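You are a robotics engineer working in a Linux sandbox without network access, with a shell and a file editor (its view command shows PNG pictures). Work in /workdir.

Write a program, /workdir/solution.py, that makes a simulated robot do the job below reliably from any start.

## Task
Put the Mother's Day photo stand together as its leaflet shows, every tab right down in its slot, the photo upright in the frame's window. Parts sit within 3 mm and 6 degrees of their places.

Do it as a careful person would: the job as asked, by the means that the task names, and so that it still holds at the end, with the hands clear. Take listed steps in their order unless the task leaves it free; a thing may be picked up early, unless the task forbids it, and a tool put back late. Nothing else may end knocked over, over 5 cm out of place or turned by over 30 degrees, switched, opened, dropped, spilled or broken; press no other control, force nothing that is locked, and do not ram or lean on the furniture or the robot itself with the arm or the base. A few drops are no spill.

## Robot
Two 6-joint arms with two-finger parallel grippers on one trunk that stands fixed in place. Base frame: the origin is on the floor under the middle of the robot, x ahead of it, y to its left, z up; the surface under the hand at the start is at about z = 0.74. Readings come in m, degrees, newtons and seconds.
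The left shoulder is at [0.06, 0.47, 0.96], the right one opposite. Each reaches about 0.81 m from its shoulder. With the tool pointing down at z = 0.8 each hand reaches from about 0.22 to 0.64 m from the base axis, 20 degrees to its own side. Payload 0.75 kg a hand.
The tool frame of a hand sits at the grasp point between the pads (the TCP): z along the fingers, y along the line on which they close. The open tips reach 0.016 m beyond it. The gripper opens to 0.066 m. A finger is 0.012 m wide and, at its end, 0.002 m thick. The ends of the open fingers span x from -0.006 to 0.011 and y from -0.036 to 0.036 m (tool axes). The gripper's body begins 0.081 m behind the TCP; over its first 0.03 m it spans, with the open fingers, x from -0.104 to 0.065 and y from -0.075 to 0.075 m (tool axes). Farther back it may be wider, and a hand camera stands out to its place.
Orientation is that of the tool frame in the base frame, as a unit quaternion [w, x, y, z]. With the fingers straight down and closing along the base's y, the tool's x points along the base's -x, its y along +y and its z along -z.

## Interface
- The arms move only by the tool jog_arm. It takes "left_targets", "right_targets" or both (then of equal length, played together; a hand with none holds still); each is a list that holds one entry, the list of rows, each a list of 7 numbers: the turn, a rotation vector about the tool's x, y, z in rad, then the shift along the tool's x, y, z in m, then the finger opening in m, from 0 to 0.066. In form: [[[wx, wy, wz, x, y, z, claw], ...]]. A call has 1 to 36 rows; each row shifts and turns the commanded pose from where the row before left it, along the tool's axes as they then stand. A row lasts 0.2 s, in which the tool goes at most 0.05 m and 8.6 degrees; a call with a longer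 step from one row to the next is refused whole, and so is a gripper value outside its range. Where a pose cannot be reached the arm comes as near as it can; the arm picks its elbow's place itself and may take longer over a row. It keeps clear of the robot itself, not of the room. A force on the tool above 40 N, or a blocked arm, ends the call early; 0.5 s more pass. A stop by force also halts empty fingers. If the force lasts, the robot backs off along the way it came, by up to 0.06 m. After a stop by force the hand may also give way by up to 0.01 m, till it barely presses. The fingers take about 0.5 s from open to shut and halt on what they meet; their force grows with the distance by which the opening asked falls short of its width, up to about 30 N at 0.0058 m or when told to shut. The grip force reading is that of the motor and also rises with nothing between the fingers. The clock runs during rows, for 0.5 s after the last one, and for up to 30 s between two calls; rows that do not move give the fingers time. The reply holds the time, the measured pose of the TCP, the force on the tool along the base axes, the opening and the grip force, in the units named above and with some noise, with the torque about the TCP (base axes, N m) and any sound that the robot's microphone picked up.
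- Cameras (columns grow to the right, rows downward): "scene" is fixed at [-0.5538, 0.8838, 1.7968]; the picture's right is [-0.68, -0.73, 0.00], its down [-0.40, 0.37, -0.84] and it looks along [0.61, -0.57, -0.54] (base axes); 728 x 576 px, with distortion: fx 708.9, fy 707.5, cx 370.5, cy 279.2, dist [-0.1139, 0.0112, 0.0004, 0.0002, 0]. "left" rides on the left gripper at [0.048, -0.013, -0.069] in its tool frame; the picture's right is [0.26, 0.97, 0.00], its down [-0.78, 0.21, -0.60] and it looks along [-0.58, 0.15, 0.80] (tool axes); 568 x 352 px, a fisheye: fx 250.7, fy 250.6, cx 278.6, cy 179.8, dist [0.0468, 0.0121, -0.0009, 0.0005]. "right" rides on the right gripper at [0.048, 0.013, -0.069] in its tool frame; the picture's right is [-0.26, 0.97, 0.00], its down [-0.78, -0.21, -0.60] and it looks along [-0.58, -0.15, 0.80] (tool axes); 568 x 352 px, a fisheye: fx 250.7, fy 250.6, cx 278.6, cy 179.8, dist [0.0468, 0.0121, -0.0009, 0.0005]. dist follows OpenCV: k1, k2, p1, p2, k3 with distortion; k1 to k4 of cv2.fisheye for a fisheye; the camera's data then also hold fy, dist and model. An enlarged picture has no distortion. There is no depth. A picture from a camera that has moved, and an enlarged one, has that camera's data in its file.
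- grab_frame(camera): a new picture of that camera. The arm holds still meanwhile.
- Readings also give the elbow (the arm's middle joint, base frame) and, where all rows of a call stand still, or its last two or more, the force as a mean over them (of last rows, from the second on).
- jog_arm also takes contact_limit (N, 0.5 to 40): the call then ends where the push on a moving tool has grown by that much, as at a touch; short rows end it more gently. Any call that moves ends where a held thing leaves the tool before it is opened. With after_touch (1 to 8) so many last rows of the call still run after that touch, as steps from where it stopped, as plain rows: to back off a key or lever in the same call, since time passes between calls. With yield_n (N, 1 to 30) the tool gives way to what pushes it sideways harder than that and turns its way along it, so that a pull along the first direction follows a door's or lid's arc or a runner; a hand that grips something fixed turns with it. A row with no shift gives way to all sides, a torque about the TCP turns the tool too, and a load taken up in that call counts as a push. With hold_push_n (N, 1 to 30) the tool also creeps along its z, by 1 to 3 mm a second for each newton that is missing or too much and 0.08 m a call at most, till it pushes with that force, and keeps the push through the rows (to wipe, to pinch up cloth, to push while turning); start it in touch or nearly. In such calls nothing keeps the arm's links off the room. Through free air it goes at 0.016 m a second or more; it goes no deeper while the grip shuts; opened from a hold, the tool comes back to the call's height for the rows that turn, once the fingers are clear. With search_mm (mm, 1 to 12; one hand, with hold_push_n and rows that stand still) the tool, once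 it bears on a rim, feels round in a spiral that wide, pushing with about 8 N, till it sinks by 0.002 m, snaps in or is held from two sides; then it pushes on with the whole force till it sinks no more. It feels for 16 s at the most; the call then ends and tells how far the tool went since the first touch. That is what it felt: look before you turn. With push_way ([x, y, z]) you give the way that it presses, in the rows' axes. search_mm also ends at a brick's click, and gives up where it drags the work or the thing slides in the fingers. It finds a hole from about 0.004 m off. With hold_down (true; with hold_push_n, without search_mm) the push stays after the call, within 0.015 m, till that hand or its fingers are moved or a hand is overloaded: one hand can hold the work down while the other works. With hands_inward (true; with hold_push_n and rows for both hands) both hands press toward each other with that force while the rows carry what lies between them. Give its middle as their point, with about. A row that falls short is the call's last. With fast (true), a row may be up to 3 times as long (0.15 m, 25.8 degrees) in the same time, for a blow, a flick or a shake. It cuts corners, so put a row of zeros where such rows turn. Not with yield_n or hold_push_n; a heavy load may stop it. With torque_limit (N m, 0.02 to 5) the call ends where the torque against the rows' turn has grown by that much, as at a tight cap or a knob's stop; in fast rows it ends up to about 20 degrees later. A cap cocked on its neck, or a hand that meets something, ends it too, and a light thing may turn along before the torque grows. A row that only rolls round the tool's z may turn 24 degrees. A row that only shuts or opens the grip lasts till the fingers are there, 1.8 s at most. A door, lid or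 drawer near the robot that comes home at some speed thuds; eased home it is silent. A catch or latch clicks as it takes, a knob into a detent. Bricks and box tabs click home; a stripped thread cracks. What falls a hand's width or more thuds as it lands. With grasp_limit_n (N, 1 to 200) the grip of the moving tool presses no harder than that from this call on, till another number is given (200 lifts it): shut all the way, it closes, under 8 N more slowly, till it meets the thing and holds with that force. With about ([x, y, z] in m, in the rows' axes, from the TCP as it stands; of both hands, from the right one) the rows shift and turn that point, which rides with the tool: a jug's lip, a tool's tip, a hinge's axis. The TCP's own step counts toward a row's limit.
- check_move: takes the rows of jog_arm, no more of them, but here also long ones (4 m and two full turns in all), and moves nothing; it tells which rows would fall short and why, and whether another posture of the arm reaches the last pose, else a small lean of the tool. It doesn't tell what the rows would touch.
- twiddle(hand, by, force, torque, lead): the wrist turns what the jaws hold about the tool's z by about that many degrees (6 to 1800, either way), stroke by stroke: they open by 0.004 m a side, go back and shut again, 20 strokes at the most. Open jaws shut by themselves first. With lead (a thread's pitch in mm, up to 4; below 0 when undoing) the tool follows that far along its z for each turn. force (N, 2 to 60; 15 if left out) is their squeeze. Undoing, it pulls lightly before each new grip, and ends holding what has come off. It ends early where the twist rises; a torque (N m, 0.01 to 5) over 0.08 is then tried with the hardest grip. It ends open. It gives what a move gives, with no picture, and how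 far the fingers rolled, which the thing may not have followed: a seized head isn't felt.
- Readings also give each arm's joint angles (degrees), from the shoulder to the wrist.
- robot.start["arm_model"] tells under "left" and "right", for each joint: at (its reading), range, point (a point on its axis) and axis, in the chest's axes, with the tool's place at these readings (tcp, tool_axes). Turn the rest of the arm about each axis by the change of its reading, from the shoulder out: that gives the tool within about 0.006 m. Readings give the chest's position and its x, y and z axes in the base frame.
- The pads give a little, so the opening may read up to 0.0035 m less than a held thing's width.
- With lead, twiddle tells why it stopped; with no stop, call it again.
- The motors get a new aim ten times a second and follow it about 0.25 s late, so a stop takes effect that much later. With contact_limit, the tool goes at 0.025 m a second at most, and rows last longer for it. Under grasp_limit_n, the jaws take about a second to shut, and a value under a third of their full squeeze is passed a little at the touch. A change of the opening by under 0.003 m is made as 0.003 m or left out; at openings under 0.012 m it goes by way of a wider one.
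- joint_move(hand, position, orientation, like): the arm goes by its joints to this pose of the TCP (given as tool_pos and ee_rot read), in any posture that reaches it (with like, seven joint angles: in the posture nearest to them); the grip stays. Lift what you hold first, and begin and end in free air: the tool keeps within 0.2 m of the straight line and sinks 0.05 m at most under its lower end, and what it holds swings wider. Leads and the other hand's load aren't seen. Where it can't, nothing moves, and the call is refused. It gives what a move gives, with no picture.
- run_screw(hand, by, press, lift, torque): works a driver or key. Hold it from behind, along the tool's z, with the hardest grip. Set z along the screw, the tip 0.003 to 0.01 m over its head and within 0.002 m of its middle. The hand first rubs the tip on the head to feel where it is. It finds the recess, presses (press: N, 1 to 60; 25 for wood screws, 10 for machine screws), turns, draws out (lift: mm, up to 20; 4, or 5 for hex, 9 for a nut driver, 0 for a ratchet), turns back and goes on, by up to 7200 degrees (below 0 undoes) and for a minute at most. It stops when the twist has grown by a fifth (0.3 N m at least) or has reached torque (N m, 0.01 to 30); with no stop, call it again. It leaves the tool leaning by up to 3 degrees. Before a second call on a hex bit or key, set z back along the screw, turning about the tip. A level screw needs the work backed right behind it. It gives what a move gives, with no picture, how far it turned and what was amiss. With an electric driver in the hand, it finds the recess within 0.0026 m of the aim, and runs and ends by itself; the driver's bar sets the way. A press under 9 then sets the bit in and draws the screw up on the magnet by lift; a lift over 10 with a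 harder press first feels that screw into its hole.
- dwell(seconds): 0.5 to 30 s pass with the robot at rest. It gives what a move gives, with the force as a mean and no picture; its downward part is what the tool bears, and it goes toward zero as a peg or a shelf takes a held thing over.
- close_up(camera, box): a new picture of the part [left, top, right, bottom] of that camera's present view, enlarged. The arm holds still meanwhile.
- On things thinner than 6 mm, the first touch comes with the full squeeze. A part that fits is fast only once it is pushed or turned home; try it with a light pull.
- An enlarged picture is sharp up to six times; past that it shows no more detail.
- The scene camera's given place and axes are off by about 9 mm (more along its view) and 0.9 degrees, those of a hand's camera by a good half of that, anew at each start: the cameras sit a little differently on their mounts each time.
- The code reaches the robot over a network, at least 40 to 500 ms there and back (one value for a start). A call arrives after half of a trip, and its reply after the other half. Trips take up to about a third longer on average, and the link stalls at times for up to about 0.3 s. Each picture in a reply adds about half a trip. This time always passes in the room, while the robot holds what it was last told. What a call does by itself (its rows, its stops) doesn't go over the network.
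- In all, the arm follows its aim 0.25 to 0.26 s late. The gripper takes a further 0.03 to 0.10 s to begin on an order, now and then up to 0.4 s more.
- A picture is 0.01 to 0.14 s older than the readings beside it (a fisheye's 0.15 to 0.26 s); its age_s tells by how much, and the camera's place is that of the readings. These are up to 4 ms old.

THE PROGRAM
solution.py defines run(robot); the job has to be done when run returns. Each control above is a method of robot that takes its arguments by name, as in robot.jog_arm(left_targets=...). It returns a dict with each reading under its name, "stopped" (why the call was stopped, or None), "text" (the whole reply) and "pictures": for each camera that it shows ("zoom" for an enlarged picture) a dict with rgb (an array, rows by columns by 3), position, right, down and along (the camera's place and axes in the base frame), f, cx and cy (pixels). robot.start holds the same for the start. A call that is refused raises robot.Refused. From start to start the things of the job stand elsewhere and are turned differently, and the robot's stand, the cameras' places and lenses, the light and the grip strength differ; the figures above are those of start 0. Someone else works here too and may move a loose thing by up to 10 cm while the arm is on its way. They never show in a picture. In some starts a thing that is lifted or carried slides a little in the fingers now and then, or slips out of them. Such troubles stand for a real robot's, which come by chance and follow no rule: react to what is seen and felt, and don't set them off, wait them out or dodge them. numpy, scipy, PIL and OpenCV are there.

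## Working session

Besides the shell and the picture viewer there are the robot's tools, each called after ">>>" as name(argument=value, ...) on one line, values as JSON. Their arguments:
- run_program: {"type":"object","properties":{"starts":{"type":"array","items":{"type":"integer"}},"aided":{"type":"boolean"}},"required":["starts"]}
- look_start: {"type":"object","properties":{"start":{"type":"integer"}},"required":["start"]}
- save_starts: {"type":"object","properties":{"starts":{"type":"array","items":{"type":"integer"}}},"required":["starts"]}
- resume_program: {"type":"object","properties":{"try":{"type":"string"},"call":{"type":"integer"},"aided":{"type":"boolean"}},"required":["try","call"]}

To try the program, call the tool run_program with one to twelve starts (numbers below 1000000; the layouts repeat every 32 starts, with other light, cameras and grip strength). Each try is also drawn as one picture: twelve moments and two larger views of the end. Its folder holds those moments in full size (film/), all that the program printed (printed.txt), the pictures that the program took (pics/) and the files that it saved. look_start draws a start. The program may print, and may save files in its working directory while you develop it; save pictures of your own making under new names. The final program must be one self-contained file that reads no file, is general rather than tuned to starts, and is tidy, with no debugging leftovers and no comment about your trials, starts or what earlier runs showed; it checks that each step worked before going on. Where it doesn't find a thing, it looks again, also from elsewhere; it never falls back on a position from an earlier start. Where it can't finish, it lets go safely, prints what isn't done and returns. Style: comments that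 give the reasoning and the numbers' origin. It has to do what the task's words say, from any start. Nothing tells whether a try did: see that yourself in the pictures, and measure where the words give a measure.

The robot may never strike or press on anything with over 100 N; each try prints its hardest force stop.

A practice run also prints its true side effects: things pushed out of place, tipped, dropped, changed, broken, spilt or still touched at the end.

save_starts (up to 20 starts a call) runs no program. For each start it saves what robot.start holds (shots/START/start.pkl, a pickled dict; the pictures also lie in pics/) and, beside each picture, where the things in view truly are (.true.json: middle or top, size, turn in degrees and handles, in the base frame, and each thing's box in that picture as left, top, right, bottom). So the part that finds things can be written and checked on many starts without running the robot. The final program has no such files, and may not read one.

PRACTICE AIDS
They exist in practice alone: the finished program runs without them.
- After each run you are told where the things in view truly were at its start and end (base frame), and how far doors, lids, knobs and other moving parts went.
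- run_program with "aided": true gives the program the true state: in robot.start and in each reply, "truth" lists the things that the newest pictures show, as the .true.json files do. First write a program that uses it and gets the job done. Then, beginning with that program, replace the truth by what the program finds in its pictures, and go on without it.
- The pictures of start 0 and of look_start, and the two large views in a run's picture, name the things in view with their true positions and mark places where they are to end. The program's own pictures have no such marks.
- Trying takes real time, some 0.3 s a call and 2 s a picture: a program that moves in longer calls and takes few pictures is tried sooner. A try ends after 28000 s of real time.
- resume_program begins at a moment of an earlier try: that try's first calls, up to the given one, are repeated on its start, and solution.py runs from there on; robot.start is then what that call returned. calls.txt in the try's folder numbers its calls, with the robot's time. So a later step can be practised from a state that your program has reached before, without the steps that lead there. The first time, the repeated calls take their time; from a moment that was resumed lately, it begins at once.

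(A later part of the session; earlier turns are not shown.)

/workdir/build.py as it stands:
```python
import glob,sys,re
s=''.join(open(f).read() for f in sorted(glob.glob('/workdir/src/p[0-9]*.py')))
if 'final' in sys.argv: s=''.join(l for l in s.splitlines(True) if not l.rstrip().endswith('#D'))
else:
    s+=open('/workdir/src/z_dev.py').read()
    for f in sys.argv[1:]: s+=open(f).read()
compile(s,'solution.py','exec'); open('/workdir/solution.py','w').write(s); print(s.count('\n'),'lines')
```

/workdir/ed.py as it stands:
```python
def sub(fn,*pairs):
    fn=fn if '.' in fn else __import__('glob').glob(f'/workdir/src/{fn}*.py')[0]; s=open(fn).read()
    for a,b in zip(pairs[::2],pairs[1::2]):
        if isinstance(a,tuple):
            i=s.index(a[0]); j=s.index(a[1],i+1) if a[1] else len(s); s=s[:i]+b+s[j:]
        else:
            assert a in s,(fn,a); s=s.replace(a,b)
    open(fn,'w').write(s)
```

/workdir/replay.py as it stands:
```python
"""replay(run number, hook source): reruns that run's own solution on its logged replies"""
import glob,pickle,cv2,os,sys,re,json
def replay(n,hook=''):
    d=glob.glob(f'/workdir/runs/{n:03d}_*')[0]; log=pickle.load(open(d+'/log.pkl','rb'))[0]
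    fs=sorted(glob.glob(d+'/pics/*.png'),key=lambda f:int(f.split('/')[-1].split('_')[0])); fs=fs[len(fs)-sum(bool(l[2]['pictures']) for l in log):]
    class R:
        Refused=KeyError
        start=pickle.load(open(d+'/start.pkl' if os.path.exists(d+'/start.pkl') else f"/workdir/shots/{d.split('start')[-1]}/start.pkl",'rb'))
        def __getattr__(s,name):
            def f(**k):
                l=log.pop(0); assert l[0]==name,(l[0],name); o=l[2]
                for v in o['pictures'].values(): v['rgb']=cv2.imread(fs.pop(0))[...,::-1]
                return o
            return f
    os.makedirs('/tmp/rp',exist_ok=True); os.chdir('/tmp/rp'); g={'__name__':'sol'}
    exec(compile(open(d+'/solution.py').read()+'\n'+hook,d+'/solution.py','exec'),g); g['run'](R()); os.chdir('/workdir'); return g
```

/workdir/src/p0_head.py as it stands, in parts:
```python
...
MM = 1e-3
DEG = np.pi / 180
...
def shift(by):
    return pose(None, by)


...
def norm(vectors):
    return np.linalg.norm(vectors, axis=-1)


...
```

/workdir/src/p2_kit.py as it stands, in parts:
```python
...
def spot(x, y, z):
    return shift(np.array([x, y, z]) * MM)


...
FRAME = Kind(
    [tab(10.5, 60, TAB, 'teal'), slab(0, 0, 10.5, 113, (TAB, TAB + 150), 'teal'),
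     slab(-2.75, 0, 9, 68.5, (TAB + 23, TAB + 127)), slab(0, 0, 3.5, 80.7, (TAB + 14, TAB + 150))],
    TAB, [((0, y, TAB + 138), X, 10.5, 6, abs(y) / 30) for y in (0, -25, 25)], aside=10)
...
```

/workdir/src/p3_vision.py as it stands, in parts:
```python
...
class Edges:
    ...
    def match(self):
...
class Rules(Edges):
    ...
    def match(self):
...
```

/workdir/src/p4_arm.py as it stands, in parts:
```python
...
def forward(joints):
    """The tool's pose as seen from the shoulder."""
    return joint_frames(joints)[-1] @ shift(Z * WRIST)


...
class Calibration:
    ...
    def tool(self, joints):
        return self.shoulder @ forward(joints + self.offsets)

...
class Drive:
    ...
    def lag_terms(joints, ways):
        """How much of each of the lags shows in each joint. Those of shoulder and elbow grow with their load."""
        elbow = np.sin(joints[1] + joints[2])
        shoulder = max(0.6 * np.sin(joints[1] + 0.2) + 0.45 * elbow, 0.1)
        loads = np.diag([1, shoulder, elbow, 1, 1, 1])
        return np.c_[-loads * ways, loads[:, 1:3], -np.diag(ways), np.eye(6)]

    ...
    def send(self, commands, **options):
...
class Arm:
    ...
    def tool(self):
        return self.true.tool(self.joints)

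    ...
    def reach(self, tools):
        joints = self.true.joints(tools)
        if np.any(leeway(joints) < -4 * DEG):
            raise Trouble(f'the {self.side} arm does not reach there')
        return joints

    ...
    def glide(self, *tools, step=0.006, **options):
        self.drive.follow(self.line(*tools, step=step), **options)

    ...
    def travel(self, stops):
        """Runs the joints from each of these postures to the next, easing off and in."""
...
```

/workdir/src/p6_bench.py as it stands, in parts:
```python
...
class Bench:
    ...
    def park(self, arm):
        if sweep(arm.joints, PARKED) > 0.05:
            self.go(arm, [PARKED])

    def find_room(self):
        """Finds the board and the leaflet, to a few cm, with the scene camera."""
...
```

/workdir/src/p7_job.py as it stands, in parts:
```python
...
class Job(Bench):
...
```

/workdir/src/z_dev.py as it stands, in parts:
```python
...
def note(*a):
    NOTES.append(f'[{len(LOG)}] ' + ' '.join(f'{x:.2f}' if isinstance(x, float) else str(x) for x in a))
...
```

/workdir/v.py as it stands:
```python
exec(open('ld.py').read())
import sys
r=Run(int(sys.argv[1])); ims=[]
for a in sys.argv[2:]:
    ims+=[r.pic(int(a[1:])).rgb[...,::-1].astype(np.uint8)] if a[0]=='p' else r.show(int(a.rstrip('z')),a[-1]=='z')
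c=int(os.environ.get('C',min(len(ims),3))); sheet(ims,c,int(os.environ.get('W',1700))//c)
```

>>> run_program(starts=[1,2,7,12], aided=true)

```text
start 1: the program ran to its end; ended at 510 s after 192 calls; force stops 0; side effects: stand hat is still touched; picture: runs/014_start1/film.png
truly, at the start (base frame, m): pocket frame middle [0.587, 0.259, 0.831], turned -90.0 degrees; mounted photo middle [0.504, 0.259, 0.81], turned -90.0 degrees; heart crest middle [0.417, 0.259, 0.779], turned -90.0 degrees; sloping strut middle [0.571, -0.341, 0.799], turned -90.0 degrees; navy dress form middle [0.587, -0.241, 0.84], turned -90.0 degrees; little sun hat middle [0.318, 0.199, 0.757], turned 50.0 degrees; letter m middle [0.497, -0.206, 0.772], turned -90.0 degrees; letter o middle [0.497, -0.336, 0.773], turned -90.0 degrees; letter m middle [0.497, -0.271, 0.772], turned -90.0 degrees; matchbox planter middle [0.389, 0.001, 0.763], turned -2.0 degrees; short paper rose middle [0.416, -0.483, 0.749], turned 173.0 degrees; short paper rose middle [0.331, -0.144, 0.758], turned 179.0 degrees; tall paper rose middle [0.617, -0.106, 0.755], turned -17.0 degrees; photo stand project board middle [0.462, -0.006, 0.753], turned -90.0 degrees; slotted base middle [0.502, -0.006, 0.759], turned -90.0 degrees
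truly, at the end (base frame, m): pocket frame middle [0.511, 0.049, 0.838], turned -90.0 degrees; mounted photo middle [0.512, 0.049, 0.845], turned -90.0 degrees; heart crest middle [0.511, 0.049, 0.935], turned -90.0 degrees; sloping strut middle [0.537, 0.049, 0.805], turned -90.0 degrees; navy dress form middle [0.525, -0.066, 0.847], turned -90.0 degrees; little sun hat middle [0.317, 0.197, 0.757], turned 52.0 degrees; letter m middle [0.497, -0.206, 0.772], turned -90.0 degrees; letter o middle [0.497, -0.336, 0.773], turned -90.0 degrees; letter m middle [0.497, -0.271, 0.772], turned -90.0 degrees; matchbox planter middle [0.389, 0.001, 0.763], turned -2.0 degrees; short paper rose middle [0.416, -0.483, 0.749], turned 173.0 degrees; short paper rose middle [0.331, -0.144, 0.758], turned 179.0 degrees; tall paper rose middle [0.617, -0.106, 0.755], turned -16.0 degrees; photo stand project board middle [0.462, -0.006, 0.753], turned -90.0 degrees; slotted base middle [0.503, -0.006, 0.759], turned -90.0 degrees; cardboard base middle [0.577, 0.455, 0.745], turned 92.0 degrees
    raise Trouble(f'the {part.name} is not between the fingers')
<run_path>.Trouble: the hat is not between the fingers

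192 calls 440 s, cpu 14

start 2: the program ran to its end; ended at 9 s after 3 calls; force stops 0; side effects: none; picture: runs/014_start2/film.png
truly, at the start (base frame, m): pocket frame middle [0.587, 0.259, 0.831], turned -90.0 degrees; mounted photo middle [0.504, 0.259, 0.81], turned -90.0 degrees; heart crest middle [0.417, 0.259, 0.779], turned -90.0 degrees; sloping strut middle [0.571, -0.341, 0.799], turned -90.0 degrees; navy dress form middle [0.587, -0.241, 0.84], turned -90.0 degrees; little sun hat middle [0.398, -0.17, 0.757], turned 166.0 degrees; letter m middle [0.497, -0.206, 0.772], turned -90.0 degrees; letter o middle [0.497, -0.336, 0.773], turned -90.0 degrees; letter m middle [0.497, -0.271, 0.772], turned -90.0 degrees; matchbox planter middle [0.364, 0.192, 0.763], turned -125.0 degrees; short paper rose middle [0.277, -0.035, 0.749], turned 4.0 degrees; short paper rose middle [0.582, -0.374, 0.758], turned -82.0 degrees; tall paper rose middle [0.395, -0.071, 0.755], turned 171.0 degrees; slotted base middle [0.502, -0.006, 0.759], turned -90.0 degrees; photo stand project board middle [0.462, -0.006, 0.753], turned -90.0 degrees; photo stand leaflet middle [0.776, 0.064, 0.873], turned -87.0 degrees
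truly, at the end (base frame, m): pocket frame middle [0.587, 0.259, 0.831], turned -90.0 degrees; mounted photo middle [0.504, 0.259, 0.81], turned -90.0 degrees; heart crest middle [0.417, 0.259, 0.779], turned -90.0 degrees; sloping strut middle [0.571, -0.341, 0.799], turned -90.0 degrees; navy dress form middle [0.587, -0.241, 0.84], turned -90.0 degrees; little sun hat middle [0.398, -0.17, 0.757], turned 166.0 degrees; letter m middle [0.497, -0.206, 0.772], turned -90.0 degrees; letter o middle [0.497, -0.336, 0.773], turned -90.0 degrees; letter m middle [0.497, -0.271, 0.772], turned -90.0 degrees; matchbox planter middle [0.364, 0.192, 0.763], turned -125.0 degrees; short paper rose middle [0.277, -0.035, 0.749], turned 4.0 degrees; short paper rose middle [0.582, -0.374, 0.758], turned -82.0 degrees; tall paper rose middle [0.395, -0.071, 0.755], turned 171.0 degrees; slotted base middle [0.502, -0.006, 0.759], turned -90.0 degrees; photo stand project board middle [0.462, -0.006, 0.753], turned -90.0 degrees; photo stand leaflet middle [0.776, 0.064, 0.873], turned -87.0 degrees
e 1320, in go
    raise Trouble(f'the {arm.side} arm has no free way')
<run_path>.Trouble: the left arm has no free way

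3 calls 7 s, cpu 2

start 7: the program ran to its end; ended at 438 s after 162 calls; force stops 0; side effects: stand frame is still touched; picture: runs/014_start7/film.png
truly, at the start (base frame, m): pocket frame middle [0.537, 0.209, 0.831], turned -90.0 degrees; mounted photo middle [0.454, 0.209, 0.81], turned -90.0 degrees; heart crest middle [0.367, 0.209, 0.779], turned -90.0 degrees; sloping strut middle [0.521, -0.391, 0.799], turned -90.0 degrees; navy dress form middle [0.537, -0.291, 0.84], turned -90.0 degrees; little sun hat middle [0.335, -0.196, 0.757], turned -158.0 degrees; letter m middle [0.447, -0.256, 0.772], turned -90.0 degrees; letter o middle [0.447, -0.386, 0.773], turned -90.0 degrees; letter m middle [0.447, -0.321, 0.772], turned -90.0 degrees; matchbox planter middle [0.289, -0.118, 0.763], turned 47.0 degrees; short paper rose middle [0.337, -0.43, 0.758], turned -89.0 degrees; short paper rose middle [0.312, -0.287, 0.758], turned 121.0 degrees; tall paper rose middle [0.319, -0.34, 0.755], turned -31.0 degrees; photo stand project board middle [0.412, -0.056, 0.753], turned -90.0 degrees; slotted base middle [0.452, -0.056, 0.759], turned -90.0 degrees
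truly, at the end (base frame, m): pocket frame middle [0.461, 0.007, 0.861], turned -90.0 degrees; mounted photo middle [0.454, 0.209, 0.81], turned -90.0 degrees; heart crest middle [0.367, 0.209, 0.779], turned -90.0 degrees; sloping strut middle [0.487, -0.001, 0.805], turned -90.0 degrees; navy dress form middle [0.537, -0.291, 0.84], turned -90.0 degrees; little sun hat middle [0.335, -0.196, 0.757], turned -158.0 degrees; letter m middle [0.447, -0.256, 0.772], turned -90.0 degrees; letter m middle [0.447, -0.321, 0.772], turned -90.0 degrees; matchbox planter middle [0.289, -0.118, 0.763], turned 47.0 degrees; short paper rose middle [0.337, -0.43, 0.758], turned -89.0 degrees; short paper rose middle [0.312, -0.287, 0.758], turned 121.0 degrees; tall paper rose middle [0.319, -0.339, 0.755], turned -30.0 degrees; slotted base middle [0.453, -0.056, 0.759], turned -90.0 degrees; photo stand project board middle [0.412, -0.056, 0.753], turned -90.0 degrees; photo stand leaflet middle [0.731, -0.103, 0.873], turned -99.0 degrees
y", line 1516, in put
    raise Trouble(f'the {part.name} does not go in')
<run_path>.Trouble: the frame does not go in

162 calls 389 s, cpu 9

start 12: the program ran to its end; ended at 6 s after 3 calls; force stops 0; side effects: none; picture: runs/014_start12/film.png
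truly, at the start (base frame, m): pocket frame middle [0.637, 0.209, 0.831], turned -90.0 degrees; mounted photo middle [0.554, 0.209, 0.81], turned -90.0 degrees; heart crest middle [0.467, 0.209, 0.779], turned -90.0 degrees; sloping strut middle [0.621, -0.391, 0.799], turned -90.0 degrees; navy dress form middle [0.637, -0.291, 0.84], turned -90.0 degrees; little sun hat middle [0.367, -0.145, 0.757], turned -112.0 degrees; letter m middle [0.547, -0.256, 0.772], turned -90.0 degrees; letter o middle [0.547, -0.386, 0.773], turned -90.0 degrees; letter m middle [0.547, -0.321, 0.772], turned -90.0 degrees; matchbox planter middle [0.405, 0.128, 0.763], turned 110.0 degrees; short paper rose middle [0.507, -0.429, 0.754], turned 171.0 degrees; short paper rose middle [0.378, -0.227, 0.758], turned 98.0 degrees; tall paper rose middle [0.724, -0.442, 0.747], turned 142.0 degrees; photo stand project board middle [0.512, -0.056, 0.753], turned -90.0 degrees; slotted base middle [0.552, -0.056, 0.759], turned -90.0 degrees
truly, at the end (base frame, m): pocket frame middle [0.637, 0.209, 0.831], turned -90.0 degrees; mounted photo middle [0.554, 0.209, 0.81], turned -90.0 degrees; heart crest middle [0.467, 0.209, 0.779], turned -90.0 degrees; sloping strut middle [0.621, -0.391, 0.799], turned -90.0 degrees; navy dress form middle [0.637, -0.291, 0.84], turned -90.0 degrees; little sun hat middle [0.367, -0.145, 0.757], turned -112.0 degrees; letter m middle [0.547, -0.256, 0.772], turned -90.0 degrees; letter o middle [0.547, -0.386, 0.773], turned -90.0 degrees; letter m middle [0.547, -0.321, 0.772], turned -90.0 degrees; matchbox planter middle [0.405, 0.128, 0.763], turned 110.0 degrees; short paper rose middle [0.507, -0.429, 0.754], turned 171.0 degrees; short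 paper rose middle [0.378, -0.227, 0.758], turned 98.0 degrees; tall paper rose middle [0.724, -0.442, 0.747], turned 142.0 degrees; photo stand project board middle [0.512, -0.056, 0.753], turned -90.0 degrees; slotted base middle [0.552, -0.056, 0.759], turned -90.0 degrees
e 1320, in go
    raise Trouble(f'the {arm.side} arm has no free way')
<run_path>.Trouble: the left arm has no free way

3 calls 7 s, cpu 2
```

```bash
cd /workdir && cat > n.sh <<'E'
#!/bin/bash
# n.sh RUN START [grep -v pattern]: compact notes
cat /workdir/runs/$(printf %03d $1)_*start$2/notes.txt | grep -vE "${3:-^$}" | sed 's/  */ /g;s/\[ /[/g;s/ \]/]/g;s/\b0\././g;s/array//g'
E
chmod +x n.sh; ./n.sh 14 2 | head -3; ./n.sh 14 12 | head -3; ./n.sh 14 1 'fit|pick .[74]|hover|check' | head -60 | cut -c1-130; echo; ./n.sh 14 7 'cam|pick .[74]' | sed -n '/PLAN frame/,/Trace/p' | cut -c1-130
python3 - <<'E'
import pickle,numpy as np
L=pickle.load(open('runs/014_start1/log.pkl','rb'))[0]
for n in('grab_frame','close_up','jog_arm'): print(n,sum(l[0]==n for l in L),sum(l[2]['wall'] for l in L if l[0]==n))
J=[(len([v for k,v in l[1].items() if 'targ' in k][0][0]),l[2]['wall']) for l in L if l[0]=='jog_arm']; J=np.array(J); print(np.polyfit(*J.T,1),J[:,0].sum())
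E
```

```text
[0] fit0 cam .91 716 [-.05 -.22 -.04 5.51 -19.43 -1.58]
[1] fit13 cam .53 425 [1.48 1.43 -6.37 1.38 -1.43 -10.38]
[1] fit14 cam .41 322 [1.49 1.41 -6.32 1.31 -1.41 -10.49]
[0] fit0 cam .92 994 [.21 -.6 -.38 4.26 -2.95 5.72]
[1] fit13 cam .51 415 [.28 -.67 -1. -8.6 -9.83 -6.51]
[1] fit14 cam .34 313 [.29 -.76 -1.01 -7.59 -9.75 -6.14]
[51] PLAN strut 2.21 [('right', .0067, ([.87, . , -.5]))]
[56] pick .70 [.05 1.14 .68 9.76 -.53 -3.3]
[57] pick .40 [.02 .14 -.11 -.85 -.13 .66]
[58] pick 0 [.14 .12 -.08 -.63 -.09 .37]
[59] shut 5.70 6.70 [.15 .2 -.11 .06 .1 .55]
[60] lifted 5.70 [1.46 -.35 36.55]
[68] seen True [-.1 -1.02 -.28 4.65 -.6 13.78]
[70] near [-1.76 .54 2.32] peck [-.31 -. .19 .1 -.96 -5.55] [-.7 -2.2 1.6]
[71] sunk [.21 -.36 -.08 2.24 .93 -12.76] [-2.2 -4.9 2.6]
[73] seen True [1.46 1.1 .7 1.36 -.05 -13.9]
[77] seen True [-.06 -.37 -.16 1.34 -.41 -13.71]
[77] PLAN frame .52 [('left', .0105, ([. , -.71, -.71]))]
[84] pick .70 [.32 .87 .5 5.67 -.56 -3.21]
[85] pick .40 [-.17 -.09 .38 .64 .09 .3]
[86] pick 0 [-.1 -.07 .17 1.19 .61 -.23]
[87] shut 9.20 10.50 [-.02 . -.03 .98 .44 -.]
[88] lifted 9.20 [1.09 -.55 40.1]
[95] seen True [.36 -.57 .01 .49 .59 11.6]
[97] near [.5 -.83 6.77] peck [-.28 .11 .1 -.04 -1.76 -4.17] [.1 1. 1.9]
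[98] sunk [-.46 .07 -.01 .07 -2.93 -12.59] [.5 .5 5.6]
[100] seen True [-.03 .1 .04 .12 -.91 -12.6]
[104] seen True [.05 .05 .02 .12 -.89 -12.69]
[104] PLAN photo .43 [('left', .0024, ([. , -.71, -.71]))]
[110] pick .70 [.02 .11 .16 1.39 -.92 .72]
[111] pick .40 [-.09 .02 .44 .6 -.05 -.07]
[112] pick 0 [.24 .02 -.04 .91 .38 .08]
[113] shut 1.10 2.40 [.2 .02 .12 .62 .38 .5]
[114] lifted 1.10 [.38 -.13 115.48]
[120] seen True [.42 -.07 -.34 .39 2.07 12.06]
[122] near [.62 -1.18 7.28] peck [-.23 -.09 .16 .48 -.63 -6.2] [8.7 -4.7 .9]
[123] sunk [-.05 .39 .1 .44 -1.13 -97.6] [1.8 -.6 2.3]
[125] seen True [-.13 .12 .1 .05 -.59 -97.64]
[129] seen False [. . . -. -. -136.]
[129] PLAN heart crest .39 [('left', .006, ([. , -.71, -.71]))]
[134] pick .70 [-.16 .23 .15 1.39 -.35 1.37]
[135] pick .40 [.32 -.07 .15 .7 -1.12 -.28]
[136] pick 0 [-.04 .02 .11 .26 .16 .68]
[137] shut 5.10 6.00 [-.02 -.05 .26 .33 -.38 .75]
[138] lifted 5.10 [-.14 -.47 32.77]
[145] seen True [-.32 -.11 -.34 .46 -.89 13.36]
[147] near [.33 -.38 2.96] peck [.2 .08 -.22 -.52 -.07 -5.78] [.6 .5 1.1]
[148] sunk [-.14 -.21 -.02 1.17 -.32 -11.16] [1.6 -.2 6.8]
[150] seen True [-.06 -.95 -.21 .1 1.35 -11.41]
[154] seen True [-.04 -.61 -.08 .32 .38 -11.17]
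[154] PLAN dress form .59 [('right', .0067, ([. , .71, -.71]))]
[160] pick .70 [.1 -.06 -.46 1.95 -.57 -.41]
[161] pick .40 [-.18 -.2 -.16 . .35 -.64]
[162] pick 0 [.48 -.21 .31 -2.03 -2.11 1.29]
[163] shut 5.70 6.70 [.32 -.13 .01 -1.8 -1.21 1.53]
[164] lifted 5.70 [2.17 .5 40.03]
[171] seen True [.34 .39 .18 -.64 -.66 12.68]
[173] near [.06 1.04 5.56] peck [.13 -.19 .01 .53 .8 -1.49] [-2.1 -.2 3.2]
[176] near [-.57 .15 4.76] peck [-.02 .03 -.09 .01 -.17 -2.7] [-1.4 -1.2 2.4]
[177] sunk [.35 -.2 -.24 .57 .43 -12.86] [-2. -1.6 3.8]
[179] seen True [.23 -.06 .05 .29 1.05 -12.6]
[183] seen True [.1 -.51 .15 .43 1.24 -13.34]
[183] PLAN hat 1.00 [('left', .022, ([.79, . , -.61]))]
[189] pick .70 [-.1 -.17 .12 -.89 -.36 .23]
[190] pick .40 [.12 .28 -.08 .13 .35 .65]
[191] pick 0 [.38 .09 -.04 -.16 -1.21 .55]

[80] PLAN frame .40 [('left', .0105, ([. , -.61, -.79]))]
[87] fit50 frame .77 152 [-.15 -.05 -.01 -. .02 -.09]
[88] pick .70 [.5 1.11 .55 6.54 -.79 -5.01]
[89] pick .40 [-.07 .03 .11 -.29 -.22 .32]
[90] pick 0 [-.16 -.01 .13 .9 -.04 -.6]
[91] shut 9.60 10.50 [-.17 .13 .07 .88 .22 -.12]
[92] lifted 9.60 [-.01 -2.58 43.45]
[94] hover [.11 -.14 .63 -3.27 1.91 13.25]
[98] fit53 base .74 391 [. . .01 .22 4.42 .]
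[98] fit56 frame .98 403 [.19 .03 -.06 -.11 .71 .38]
[98] seen True [.3 -.11 .56 -3.66 -1.53 13.62]
[100] near [.51 .06 3.84] peck [-.71 -.06 .37 2.91 -2.15 .21] [3.7 -1.7 9.9]
[103] near [-.68 .53 3.23] peck [-.35 -.19 -.13 .71 -2.3 -.38] [.3 -.5 4.2]
[106] near [.67 1.29 3.8] peck [-.39 -.16 .1 .5 -1.59 -.59] [3. -2.1 5.4]
[109] fit58 base .85 278 [. -. .04 -.42 .2 .]
[109] fit61 frame .99 325 [2.4 .03 .06 -.1 3.12 .72]
[109] seen True [2.5 -.08 -.07 .43 6.39 14.31]
[111] near [.31 .67 6.43] peck [-.61 -.25 .49 2.52 -1.28 .8] [1.4 -.9 4.1]
[114] near [.97 -1.04 5.38] peck [-.77 -.22 .32 .86 -3.82 .45] [3. -1.7 5.6]
[117] near [-.3 -.04 6.12] peck [-.65 -.16 .5 1.32 -2.09 .1] [. -1. 4.8]
[120] fit63 base .83 281 [. -. -.06 .04 .15 .]
[120] fit66 frame .99 330 [2.17 .38 -.01 -.86 2.71 .15]
[120] seen True [2.2 .08 -.03 .52 6.16 13.4]
[122] near [-.92 .34 3.83] peck [-.53 .03 .24 .44 -2.05 .48] [2.3 -.6 5.5]
[125] near [.39 -1.15 5.03] peck [-.81 .02 .28 .09 -4.77 -.35] [2.9 -3.5 7.4]
[128] near [-.17 2. 3.87] peck [-.26 -.15 .09 -.13 -1.38 -.5] [1.4 .5 4.1]
[131] fit68 base .84 269 [. -. .01 -.21 -.15 .]
[131] fit71 frame .99 338 [2.66 -.13 -.1 .13 2.72 .63]
[131] seen True [2.6 -.24 .12 1. 6.28 11.6]
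[133] near [-.44 .04 5.24] peck [-.75 -.15 .22 1.94 -2.52 1.14] [1.5 .2 6.6]
[136] near [1.1 -.6 6.21] peck [-.69 . .35 .15 -3.89 .63] [2.8 -1.5 6.4]
[139] near [-.84 .38 5.55] peck [-.22 .13 .08 -.17 -.76 .34] [-.9 1.4 3.]
[142] fit73 base .84 262 [. -. -.05 .24 .08 .]
[142] fit76 frame .99 328 [2.13 -.03 -.02 .18 2.97 .04]
[142] seen True [2.05 .11 .04 .52 5. 12.07]
[144] near [-.74 -1.47 7.55] peck [-.79 .1 .24 .62 -4.29 .67] [1.5 -1.7 7.]
[147] near [-.14 .83 3.05] peck [-.33 -.08 .13 .18 -2.03 -.05] [.7 -.2 4.9]
[150] near [-.46 -1.03 5.21] peck [-.36 -.14 .14 .36 -1.5 -.06] [.8 -.5 3.6]
[153] fit78 base .82 255 [. -. .01 .08 .3 .]
[153] fit81 frame .99 325 [2.29 .03 -. .05 2.95 .29]
[153] seen True [2.45 .18 .31 -.13 7.11 10.68]
[155] near [1.22 -.85 5.02] peck [-.75 -.29 .14 1.7 -2.92 .52] [3.1 -1.5 6.9]
[158] near [1.05 -1.95 6.89] peck [-.63 -.02 .2 -.31 -2.47 .38] [-3.7 2.3 3.8]
[161] near [-1.61 -.38 5.84] peck [-.23 .27 .06 -.87 -1.65 .07] [-1.3 1.1 4.7]
[162] Traceback (most recent call last):
grab_frame 44 29.908392190933228
close_up 15 11.094916820526123
jog_arm 133 386.3146812915802
[0.11602383 1.09709246] 2072.0
```

```bash
cd /workdir
cat src/e5.py; cat src/e4.py | head -40
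```

```text
def run(robot):
    x=X(robot)
    try: body(x)
    finally: x.r.save()
def body(x):
    B=x.c('slotted base'); h='right'; rng=np.random.default_rng(1)
    x.park('left')
    def mark(n): x.r.log[-1][1]['name']=n
    def cmd(qs,n):
        x.rows(h,[fk(h,q) for q in qs]); mark(n); x.r.log[-1][1]['q']=qs[-1]
    q0=ik(h,pose(E('z',90)@E('y',-25)@DOWN,B+[0,-.03,.10]))[0]; x.go(h,q0)
    A=np.radians([1,-4,-2,1.8,2.2,2])
    for nm,prof in (('step',[.5,1,1,1,.5,0]),('big',[.7,1.4,1.4,1.4,.7,0]),('big3',[.7,1.4,2.1,2.1,1.4,.7,0]),('last',[.5,1,1,1,.7,0]),('slow',[.5,1,1,.75,.5,.25,0])):
      for i in range(10):
        q=ik(h,pose(fk(h,q0)[:3,:3],fk(h,q0)[:3,3]+rng.uniform(-.002,.002,3)*(i>2)))[0]
        cmd([q+A*k for k in prof],nm)
        if nm=='step': cmd([q],'rest')
    for j in range(6):
        cmd([q0+A*k for k in [.5,1,1,.5,0,0]],'x')
        for k in range(8):
            q=q0.copy(); q[j]-=np.sign(A[j])*np.radians(.1)*(k+1); p=q.copy(); p[j]-=np.sign(A[j])*np.radians([.25,.3,.6,.6,.8,.8][j]); cmd([p,q,q],f'p{j}')
    x.r.save()
def run(robot):
    x=X(robot); B=x.c('slotted base'); h='right'; rng=np.random.default_rng(1)
    x.park('left')
    def mark(n): x.r.log[-1][1]['name']=n
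    def pic(n): x.r.grab_frame(camera=h); mark(n)
    def cmd(qs,n):
        x.rows(h,[fk(h,q) for q in qs]); mark(n); x.r.log[-1][1]['q']=qs[-1]
    q0=ik(h,pose(E('z',-90)@E('y',25)@DOWN,B+[0,-.03,.13])); q1=ik(h,pose(E('z',90)@E('y',-25)@DOWN,B+[0,-.03,.13]))
    q0=q1[0]; x.go(h,q0)
    for w in (.066,.04,.02,.01):
        x.rows(h,[x.T[h]]*3,w=w); pic('w'); x.r.close_up(camera=h,box=[130,60,430,260] if w>.03 else [200,90,360,250])
    for j in range(6):
        for sg in (1,-1):
            e=np.eye(6)[j]*np.radians(3)*sg
            cmd([q0+e*k for k in (.5,1,1,.8,.6,.4,.2,0,0,0)],f'j{j}{sg}'); pic('back')
    for amp,n in ((1.5,20),(1.0,20),(1.0,10)):
      for i in range(5):
        q=ik(h,pose(fk(h,q0)[:3,:3],fk(h,q0)[:3,3]+rng.uniform(-.002,.002,3)))[0]
        A=np.radians([.4,1,.6,.5,.6,.6])*amp
        cmd([q+A*(-1)**k*(1-k/n) for k in range(n+1)],f'd{amp}_{n}')
        if n==20 and amp==1: pic('dith')
    for j in range(6):
        q=x.q[h].copy()
        for k in range(10):
            q=q.copy(); q[j]+=np.radians([.06,-.15,.1,.1,.1,.12][j]); cmd([q],f's{j}')
    k=0
    while k<28:
        T=pose(E('z',rng.uniform(-40,130))@E('y',-rng.uniform(0,60))@E('z',rng.uniform(-180,180))@DOWN,B+[rng.uniform(-.17,.05),rng.uniform(-.3,.05),rng.uniform(.08,.25)])
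        s=[q for q in ik(h,T) if q[4]>.3 and q[0]>.1]
        if not s or not x.free(T,.03) or (T@CAM[h])[2,2]>-.75: continue
        if x.go(h,s[0]): cmd([s[0]],'r'); pic('rand'); k+=1
    x.r.save()
```

```bash
cd /workdir && cat > src/x1.py <<'E'

def _run(robot):
    job = Job(robot); job.find_room(); L, R = job.arms; job.park(R); d = L.drive; out = []
    grip = min(FRAME.grips, key=lambda g: norm(g.tool[:3, 2] - [0, -.707, -.707]) + g.cost / 100 - g.tool[2, 0] / 10)
    T = spot(-60, 55, 800) @ grip.tool
    L.travel([L.joints, L.reach(shift(Z * .03) @ T)])
    for z in (.015, 0, .015, 0): L.glide(shift(Z * z) @ T, step=.003)
    def centre(): return d.joints - d.lag_terms(d.joints, np.zeros(6)) @ d.lags
    def cmd(name, offs):
        q0, c = d.joints, centre(); c[1] = q0[1] - 0.9 * DEG
        d.send([forward(c + o * DEG) for o in offs]); out.append((name, offs[0], (d.joints - q0) / DEG, (forward(d.joints) - forward(q0))[:3, 3] / MM)); note(*out[-1])
    note(d.joints / DEG, d.lags / DEG)
    E = np.eye(6)
    for j in (0, 2, 3, 4, 5):
        for k in (0.6, 0.9, 1.2, 1.5, 2.0):
            for s in (1, 1, -1, -1):
                cmd(f'pulse{j}', [E[j] * s * k * d.lags[j]] * 3 + [E[0] * 0])
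    for a in (.4, .5, .6, .7, .8, .9, 1, 1, .8, .8): cmd('down', [E[1] * a] * 3 + [E[0] * 0])
    for a in (1.2, 1.5, 1.8, 2, 2.2, 2.4, 2.6, 2.6, 2.6): cmd('up', [-E[1] * a] * 3 + [E[0] * 0])
E
python3 build.py src/x1.py
```

```text
1633 lines
```

>>> run_program(starts=[7])

```text
start 7: the program ran to its end; ended at 0 s after 0 calls; force stops 0; side effects: none; picture: runs/015_start7/film.png
truly, at the start (base frame, m): pocket frame middle [0.537, 0.209, 0.831], turned -90.0 degrees; mounted photo middle [0.454, 0.209, 0.81], turned -90.0 degrees; heart crest middle [0.367, 0.209, 0.779], turned -90.0 degrees; sloping strut middle [0.521, -0.391, 0.799], turned -90.0 degrees; navy dress form middle [0.537, -0.291, 0.84], turned -90.0 degrees; little sun hat middle [0.335, -0.196, 0.757], turned -158.0 degrees; letter m middle [0.447, -0.256, 0.772], turned -90.0 degrees; letter o middle [0.447, -0.386, 0.773], turned -90.0 degrees; letter m middle [0.447, -0.321, 0.772], turned -90.0 degrees; matchbox planter middle [0.289, -0.118, 0.763], turned 47.0 degrees; short paper rose middle [0.337, -0.43, 0.758], turned -89.0 degrees; short paper rose middle [0.312, -0.287, 0.758], turned 121.0 degrees; tall paper rose middle [0.319, -0.34, 0.755], turned -31.0 degrees; photo stand project board middle [0.412, -0.056, 0.753], turned -90.0 degrees; slotted base middle [0.452, -0.056, 0.759], turned -90.0 degrees
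truly, at the end (base frame, m): pocket frame middle [0.537, 0.209, 0.831], turned -90.0 degrees; mounted photo middle [0.454, 0.209, 0.81], turned -90.0 degrees; heart crest middle [0.367, 0.209, 0.779], turned -90.0 degrees; sloping strut middle [0.521, -0.391, 0.799], turned -90.0 degrees; navy dress form middle [0.537, -0.291, 0.84], turned -90.0 degrees; little sun hat middle [0.335, -0.196, 0.757], turned -158.0 degrees; letter m middle [0.447, -0.256, 0.772], turned -90.0 degrees; letter o middle [0.447, -0.386, 0.773], turned -90.0 degrees; letter m middle [0.447, -0.321, 0.772], turned -90.0 degrees; matchbox planter middle [0.289, -0.118, 0.763], turned 47.0 degrees; short paper rose middle [0.337, -0.43, 0.758], turned -89.0 degrees; short paper rose middle [0.312, -0.287, 0.758], turned 121.0 degrees; tall paper rose middle [0.319, -0.34, 0.755], turned -31.0 degrees; photo stand project board middle [0.412, -0.056, 0.753], turned -90.0 degrees; slotted base middle [0.452, -0.056, 0.759], turned -90.0 degrees
 1320, in go
    raise Trouble(f'the {arm.side} arm has no free way')
<run_path>.Trouble: the right arm has no free way

0 calls 1 s, cpu 1
```

```bash
cd /workdir && ./n.sh 15 7 fit | sed -E 's/^\[[0-9]+\] //; s/pulse/p/; s/(-?\. )//g; s/ -?\.\]/]/' | head -1;  python3 - <<'E'
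import re,numpy as np
R=[]
for l in open('/workdir/runs/015_start7/notes.txt'):
    m=re.match(r'\[\d+\] (\w+) \[(.*?)\] \[(.*?)\] \[(.*?)\]',l)
    if m: R.append((m[1],*[np.array(m[i].split(),float) for i in(2,3,4)]))
for n in dict.fromkeys(r[0] for r in R):
    S=[r for r in R if r[0]==n]; j=abs(S[0][1]).argmax()
    print(n,' '.join(f"{r[1][j]*100:.0f}>{r[2][j]*100:.0f}({np.linalg.norm(r[3]):.1f})" for r in S)); print('   others rms',np.sqrt((np.array([r[2] for r in S])**2).mean(0)).round(2))
E
```

```text
Traceback (most recent call last):
```

```bash
cd /workdir; sed -i 's/job.park(R); //' src/x1.py && python3 build.py src/x1.py
```

```text
1633 lines
```

>>> run_program(starts=[7], aided=true)

```text
start 7: the program ran to its end; ended at 197 s after 124 calls; force stops 0; side effects: none; picture: runs/016_start7/film.png
truly, at the start (base frame, m): pocket frame middle [0.537, 0.209, 0.831], turned -90.0 degrees; mounted photo middle [0.454, 0.209, 0.81], turned -90.0 degrees; heart crest middle [0.367, 0.209, 0.779], turned -90.0 degrees; sloping strut middle [0.521, -0.391, 0.799], turned -90.0 degrees; navy dress form middle [0.537, -0.291, 0.84], turned -90.0 degrees; little sun hat middle [0.335, -0.196, 0.757], turned -158.0 degrees; letter m middle [0.447, -0.256, 0.772], turned -90.0 degrees; letter o middle [0.447, -0.386, 0.773], turned -90.0 degrees; letter m middle [0.447, -0.321, 0.772], turned -90.0 degrees; matchbox planter middle [0.289, -0.118, 0.763], turned 47.0 degrees; short paper rose middle [0.337, -0.43, 0.758], turned -89.0 degrees; short paper rose middle [0.312, -0.287, 0.758], turned 121.0 degrees; tall paper rose middle [0.319, -0.34, 0.755], turned -31.0 degrees; photo stand project board middle [0.412, -0.056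, 0.753], turned -90.0 degrees; slotted base middle [0.452, -0.056, 0.759], turned -90.0 degrees
truly, at the end (base frame, m): pocket frame middle [0.537, 0.209, 0.831], turned -90.0 degrees; mounted photo middle [0.454, 0.209, 0.81], turned -90.0 degrees; heart crest middle [0.367, 0.209, 0.779], turned -90.0 degrees; sloping strut middle [0.521, -0.391, 0.799], turned -90.0 degrees; navy dress form middle [0.537, -0.291, 0.84], turned -90.0 degrees; little sun hat middle [0.335, -0.196, 0.757], turned -158.0 degrees; letter m middle [0.447, -0.256, 0.772], turned -90.0 degrees; letter o middle [0.447, -0.386, 0.773], turned -90.0 degrees; letter m middle [0.447, -0.321, 0.772], turned -90.0 degrees; matchbox planter middle [0.289, -0.118, 0.763], turned 47.0 degrees; short paper rose middle [0.337, -0.43, 0.758], turned -89.0 degrees; short paper rose middle [0.312, -0.287, 0.758], turned 121.0 degrees; tall paper rose middle [0.319, -0.34, 0.755], turned -31.0 degrees; slotted base middle [0.452, -0.056, 0.759], turned -90.0 degrees; photo stand project board middle [0.412, -0.056, 0.753], turned -90.0 degrees; photo stand leaflet middle [0.731, -0.103, 0.873], turned -99.0 degrees
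124 calls 114 s, cpu 2
```

```bash
cd /workdir && ./n.sh 16 7 fit | head -1;  cat > a.py <<'E'
import re,numpy as np
R=[]
for l in open('/workdir/runs/016_start7/notes.txt'):
    m=re.match(r'\[\d+\] (\w+) \[(.*?)\] \[(.*?)\] \[(.*?)\]',l)
    if m: R.append((m[1],*[np.array(m[i].split(),float) for i in(2,3,4)]))
for n in dict.fromkeys(r[0] for r in R):
    S=[r for r in R if r[0]==n]; j=abs(S[0][1]).argmax()
    print(n,' '.join(f"{r[1][j]*100:.0f}>{r[2][j]*100:.0f}({np.linalg.norm(r[3]):.1f})" for r in S)); print('   others rms',np.sqrt((np.array([r[2] for r in S])**2).mean(0)).round(2))
E
python3 a.py
```

```text
[5] [-44.88 25.58 85.53 -45.69 43.32 -108.8] [.22 1.37 .51 .16 .17 .19 1.45 .41 -.05 .01 -.09 .03 -.08 -.04 -. -.1 -.12 -.01 -.02 .03]
pulse0 0>-0(0.2) 0>0(0.0) -0>0(0.0) -0>0(0.0) 0>0(0.0) 0>0(0.0) -0>0(0.0) -0>0(0.0) 0>0(0.0) 0>0(0.0) -0>0(0.0) -0>0(0.0) 1>0(0.0) 1>0(0.0) -1>0(0.0) -1>0(0.0) 1>0(0.0) 1>0(0.0) -1>0(0.0) -1>0(0.0)
   others rms [0.   0.   0.   0.02 0.   0.07]
pulse2 1>0(0.0) 1>0(0.0) -1>0(0.0) -1>0(0.0) 1>0(0.0) 1>0(0.0) -1>0(0.0) -1>0(0.0) 1>0(0.0) 1>0(0.0) -1>0(0.0) -1>0(0.0) 1>0(0.0) 1>0(0.0) -1>0(0.0) -1>0(0.0) 2>0(0.0) 2>0(0.0) -2>0(0.0) -2>0(0.0)
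   others rms [0.   0.   0.   0.   0.   0.02]
pulse3 0>0(0.0) 0>0(0.0) -0>0(0.0) -0>0(0.0) 0>0(0.0) 0>0(0.1) -0>0(0.0) -0>0(0.0) 0>0(0.0) 0>0(0.0) -0>0(0.0) -0>0(0.0) 0>0(0.0) 0>0(0.0) -0>0(0.0) -0>0(0.0) 0>0(0.0) 0>0(0.0) -0>0(0.0) -0>0(0.0)
   others rms [0. 0. 0. 0. 0. 0.]
pulse4 0>0(0.0) 0>0(0.0) -0>0(0.0) -0>0(0.0) 0>0(0.0) 0>0(0.0) -0>0(0.0) -0>0(0.0) 0>0(0.0) 0>0(0.0) -0>0(0.0) -0>0(0.0) 0>0(0.0) 0>0(0.0) -0>0(0.0) -0>0(0.0) 0>0(0.0) 0>0(0.0) -0>0(0.0) -0>0(0.0)
   others rms [0. 0. 0. 0. 0. 0.]
pulse5 0>0(0.0) 0>0(0.0) -0>0(0.0) -0>0(0.0) 0>0(0.0) 0>0(0.0) -0>0(0.0) -0>0(0.0) 0>0(0.0) 0>0(0.0) -0>0(0.0) -0>0(0.0) 0>0(0.0) 0>0(0.0) -0>0(0.0) -0>0(0.0) 0>0(0.0) 0>0(0.0) -0>0(0.0) -0>0(0.0)
   others rms [0. 0. 0. 0. 0. 0.]
down 40>4(1.6) 50>-3(1.2) 60>-1(0.4) 70>2(0.3) 80>-1(0.2) 90>5(0.6) 100>10(1.0) 100>-1(0.1) 80>0(0.3) 80>1(0.1)
   others rms [0.01 0.04 0.02 0.17 0.16 0.2 ]
up -120>0(0.2) -150>-13(1.3) -180>-60(6.7) -200>-61(6.3) -220>-90(9.0) -240>-101(9.9) -260>-121(11.5) -260>-125(12.5) -260>-122(11.6)
   others rms [0.04 0.89 0.03 0.19 0.1  0.23]
```

```bash
cd /workdir && python3 - <<'E'
from ed import sub
sub('src/x1.py',"k * d.lags[j]]","k * d.lags[j] / DEG]","(0.6, 0.9, 1.2, 1.5, 2.0)","(0.7, 1.1, 1.5, 2.0, 2.5)",
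("    for a in (.4,",None),'''    def ramp(name, a, n):
        q0, c = d.joints, centre(); c[1] = q0[1] - .35 * DEG
        d.send([forward(c + E[1] * a * DEG * (i + 1) / n) for i in range(n)]); note(name, E[1] * a, (d.joints - q0) / DEG, (forward(d.joints) - forward(q0))[:3, 3] / MM)
    for n in (1, 3, 6, 12, 24):
        for z in (.05, .04): L.glide(shift(Z * z) @ T, step=.004)
        for i in range(8): ramp(f'ramp{n}', .6, n)
''')
E
python3 build.py src/x1.py
```

```text
1637 lines
```

>>> run_program(starts=[7], aided=true)

```text
start 7: the program ran to its end; ended at 292 s after 155 calls; force stops 0; side effects: none; picture: runs/017_start7/film.png
truly, at the start (base frame, m): pocket frame middle [0.537, 0.209, 0.831], turned -90.0 degrees; mounted photo middle [0.454, 0.209, 0.81], turned -90.0 degrees; heart crest middle [0.367, 0.209, 0.779], turned -90.0 degrees; sloping strut middle [0.521, -0.391, 0.799], turned -90.0 degrees; navy dress form middle [0.537, -0.291, 0.84], turned -90.0 degrees; little sun hat middle [0.335, -0.196, 0.757], turned -158.0 degrees; letter m middle [0.447, -0.256, 0.772], turned -90.0 degrees; letter o middle [0.447, -0.386, 0.773], turned -90.0 degrees; letter m middle [0.447, -0.321, 0.772], turned -90.0 degrees; matchbox planter middle [0.289, -0.118, 0.763], turned 47.0 degrees; short paper rose middle [0.337, -0.43, 0.758], turned -89.0 degrees; short paper rose middle [0.312, -0.287, 0.758], turned 121.0 degrees; tall paper rose middle [0.319, -0.34, 0.755], turned -31.0 degrees; photo stand project board middle [0.412, -0.056, 0.753], turned -90.0 degrees; slotted base middle [0.452, -0.056, 0.759], turned -90.0 degrees
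truly, at the end (base frame, m): pocket frame middle [0.537, 0.209, 0.831], turned -90.0 degrees; mounted photo middle [0.454, 0.209, 0.81], turned -90.0 degrees; heart crest middle [0.367, 0.209, 0.779], turned -90.0 degrees; sloping strut middle [0.521, -0.391, 0.799], turned -90.0 degrees; navy dress form middle [0.537, -0.291, 0.84], turned -90.0 degrees; little sun hat middle [0.335, -0.196, 0.757], turned -158.0 degrees; letter m middle [0.447, -0.256, 0.772], turned -90.0 degrees; letter o middle [0.447, -0.386, 0.773], turned -90.0 degrees; letter m middle [0.447, -0.321, 0.772], turned -90.0 degrees; matchbox planter middle [0.289, -0.118, 0.763], turned 47.0 degrees; short paper rose middle [0.337, -0.43, 0.758], turned -89.0 degrees; short paper rose middle [0.312, -0.287, 0.758], turned 121.0 degrees; tall paper rose middle [0.319, -0.34, 0.755], turned -31.0 degrees; slotted base middle [0.452, -0.056, 0.759], turned -90.0 degrees; photo stand project board middle [0.412, -0.056, 0.753], turned -90.0 degrees; photo stand leaflet middle [0.731, -0.103, 0.873], turned -99.0 degrees
155 calls 166 s, cpu 2
```

```bash
cd /workdir && sed -i 's/016_/017_/' a.py && python3 a.py
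```

```text
pulse0 19>7(1.5) 19>8(1.5) -19>0(0.1) -19>-1(0.2) 30>24(2.6) 30>20(2.5) -30>-7(0.7) -30>-12(1.1) 41>23(2.5) 41>21(2.2) -41>-2(0.3) -41>-4(0.4) 55>36(3.5) 55>30(3.4) -55>-8(0.6) -55>-8(0.5) 69>25(3.0) 69>27(3.1) -69>-7(0.6) -69>3(0.2)
   others rms [0.17 0.03 0.03 0.08 0.14 0.1 ]
pulse2 35>0(0.6) 35>17(2.5) -35>0(0.5) -35>0(0.5) 56>27(2.7) 56>18(2.1) -56>-1(0.9) -56>-29(1.9) 76>13(1.3) 76>16(2.1) -76>-14(2.0) -76>-37(2.8) 101>45(4.7) 101>24(2.8) -101>-35(3.3) -101>-45(2.9) 126>24(3.0) 126>19(2.1) -126>-76(5.4) -126>-60(4.5)
   others rms [0.05 0.02 0.32 0.32 0.12 0.39]
pulse3 10>28(1.4) 10>-19(0.6) -10>0(0.0) -10>-0(0.1) 15>0(0.0) 15>0(0.0) -15>10(0.2) -15>0(0.1) 21>0(0.0) 21>0(0.0) -21>0(0.0) -21>0(0.0) 28>0(0.0) 28>-0(0.1) -28>0(0.1) -28>0(0.0) 35>-10(0.2) 35>0(0.0) -35>-0(0.2) -35>0(0.0)
   others rms [0.01 0.01 0.03 0.08 0.04 0.11]
pulse4 12>0(0.0) 12>0(0.0) -12>0(0.0) -12>0(0.0) 19>2(0.2) 19>0(0.0) -19>-11(0.4) -19>-1(0.1) 26>31(1.1) 26>30(0.8) -26>-1(0.1) -26>0(0.0) 35>39(1.0) 35>41(1.2) -35>-8(0.2) -35>0(0.0) 44>9(0.3) 44>28(1.0) -44>-0(0.3) -44>-8(1.1)
   others rms [0.03 0.01 0.01 0.04 0.18 0.08]
pulse5 13>10(0.1) 13>0(0.0) -13>0(0.0) -13>0(0.0) 21>0(0.0) 21>0(0.0) -21>-40(0.6) -21>0(0.2) 28>10(0.6) 28>0(0.0) -28>-30(0.6) -28>-30(1.3) 38>0(1.3) 38>0(0.1) -38>-50(0.2) -38>-60(0.4) 47>0(0.2) 47>10(0.6) -47>-50(1.0) -47>-20(0.7)
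   others rms [0.06 0.01 0.02 0.05 0.05 0.25]
ramp1 60>13(0.9) 60>24(2.5) 60>30(3.2) 60>25(2.2) 60>22(2.1) 60>20(2.2) 60>28(2.5) 60>36(3.4)
   others rms [0.01 0.26 0.04 0.01 0.05 0.04]
ramp3 60>10(1.6) 60>9(1.2) 60>24(2.0) 60>18(1.6) 60>30(2.7) 60>45(4.4) 60>40(4.0) 60>34(3.2)
   others rms [0.02 0.29 0.03 0.08 0.03 0.18]
ramp6 60>23(0.9) 60>15(1.6) 60>2(0.4) 60>2(0.4) 60>15(1.5) 60>2(1.3) 60>1(1.0) 60>2(0.1)
   others rms [0.01 0.11 0.15 0.14 0.2  0.23]
ramp12 60>9(1.2) 60>10(1.2) 60>14(1.6) 60>29(2.6) 60>28(3.5) 60>30(3.3) 60>47(5.7) 60>57(6.2)
   others rms [0.24 0.32 0.07 0.35 0.31 0.23]
ramp24 60>34(3.6) 60>32(4.1) 60>15(2.5) 60>11(2.4) 60>5(3.1) 60>26(6.1) 60>28(6.9) 60>35(8.2)
   others rms [0.25 0.26 0.43 0.73 1.04 0.23]
```

```bash
cd /workdir && ./n.sh 17 7 | grep -E 'ramp(6|12|24)' | sed 's/\[\. \.6.*\. \.\] \[/[/'; python3 - <<'E'
import pickle
L=pickle.load(open('/workdir/runs/017_start7/log.pkl','rb'))[0]
print(L[-1][1]['left_targets'][0][:3]); print(L[-1][2]['text'][:400])
E
```

```text
[128] ramp6 [. .23 -.25 -.09 .22 .2] [. -.7 -.6]
[129] ramp6 [. .15 -.01 .1 .01 -.1] [.2 .1 -1.6]
[130] ramp6 [.01 .02 .12 -.29 -.2 .3] [.1 -.3 -.3]
[131] ramp6 [-. .02 .01 . -.1 -.1] [.3 -.1 -.2]
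[132] ramp6 [-.01 .15 .01 . -.01 .] [-. -.1 -1.5]
[133] ramp6 [-.02 .02 .26 -.21 -.23 .5] [-.3 -. -1.3]
[134] ramp6 [-. .01 .18 -.1 -.41 .1] [.7 -.1 -.7]
[135] ramp6 [.01 .02 -.03 -. .07 .] [-.1 . -.1]
[138] ramp12 [. .09 .13 -.19 -.21 .2] [.2 -.2 -1.2]
[139] ramp12 [-.06 .1 .03 .01 -.15 .2] [. -.4 -1.1]
[140] ramp12 [-.01 .14 .03 .01 -.29 .1] [.8 -.3 -1.3]
[141] ramp12 [-.11 .29 -.06 .19 -.23 .] [.3 -.8 -2.5]
[142] ramp12 [-.18 .28 .06 .31 -.26 .] [-.4 -.7 -3.4]
[143] ramp12 [-.32 .3 -.07 .26 -.43 -.1] [-.7 -2.1 -2.5]
[144] ramp12 [-.36 .47 .04 .63 -.48 -.4] [-.8 -1.5 -5.4]
[145] ramp12 [-.41 .57 -.08 .57 -.26 -.4] [-1.6 -2. -5.7]
[148] ramp24 [-.2 .34 . .3 -.41 -.1] [.1 -1.2 -3.4]
[149] ramp24 [-.21 .32 -.01 .8 -.38 -.4] [.5 -.4 -4.]
[150] ramp24 [-.31 .15 .02 .8 -.8 -.1] [.8 -1.3 -2.]
[151] ramp24 [-.31 .11 .12 .6 -.89 .2] [.6 -1.4 -1.8]
[152] ramp24 [-.31 .05 .43 .59 -1.13 .] [.4 -.8 -3.]
[153] ramp24 [-.22 .26 .61 .52 -1.13 .4] [.6 .1 -6.1]
[154] ramp24 [-.22 .28 .62 1. -1.38 -.2] [1.8 .7 -6.6]
[155] ramp24 [-.17 .35 .73 .98 -1.55 -.1] [2.3 1.2 -7.8]
[[0.021165952, -0.003968916, 0.010004304, -0.001200845, -0.001664194, 0.00020049, 0.066], [-0.00023406, -0.000326709, -0.000169891, -0.000166389, 2.1656e-05, 0.000187591, 0.066], [-0.00023406, -0.000326709, -0.000169891, -0.000166389, 2.1656e-05, 0.000187591, 0.066]]
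t: 291.9
left_tool_pos: [0.3975, -0.0036, 0.9604]
left_ee_rot: [-0.208, -0.659, 0.663, -0.29]
left_ft_force: [-1.9, 2.1, 0.7]
left_torque: [-0.1, -0.08, 0.07]
left_width: 0.0661
left_grip_force: 0.1
left_joint angles: [47.2, 25.2, 0.0, 83.6, 35.0, 40.0, 115.8]
left_elbow: [0.183, 0.337, 1.206]
right_tool_pos: [0.384, -0.3798, 1.0726]
right_ee_rot: [-0.005, -0.001, 1.0, -0.004]
right_ft_force: [1.9
```

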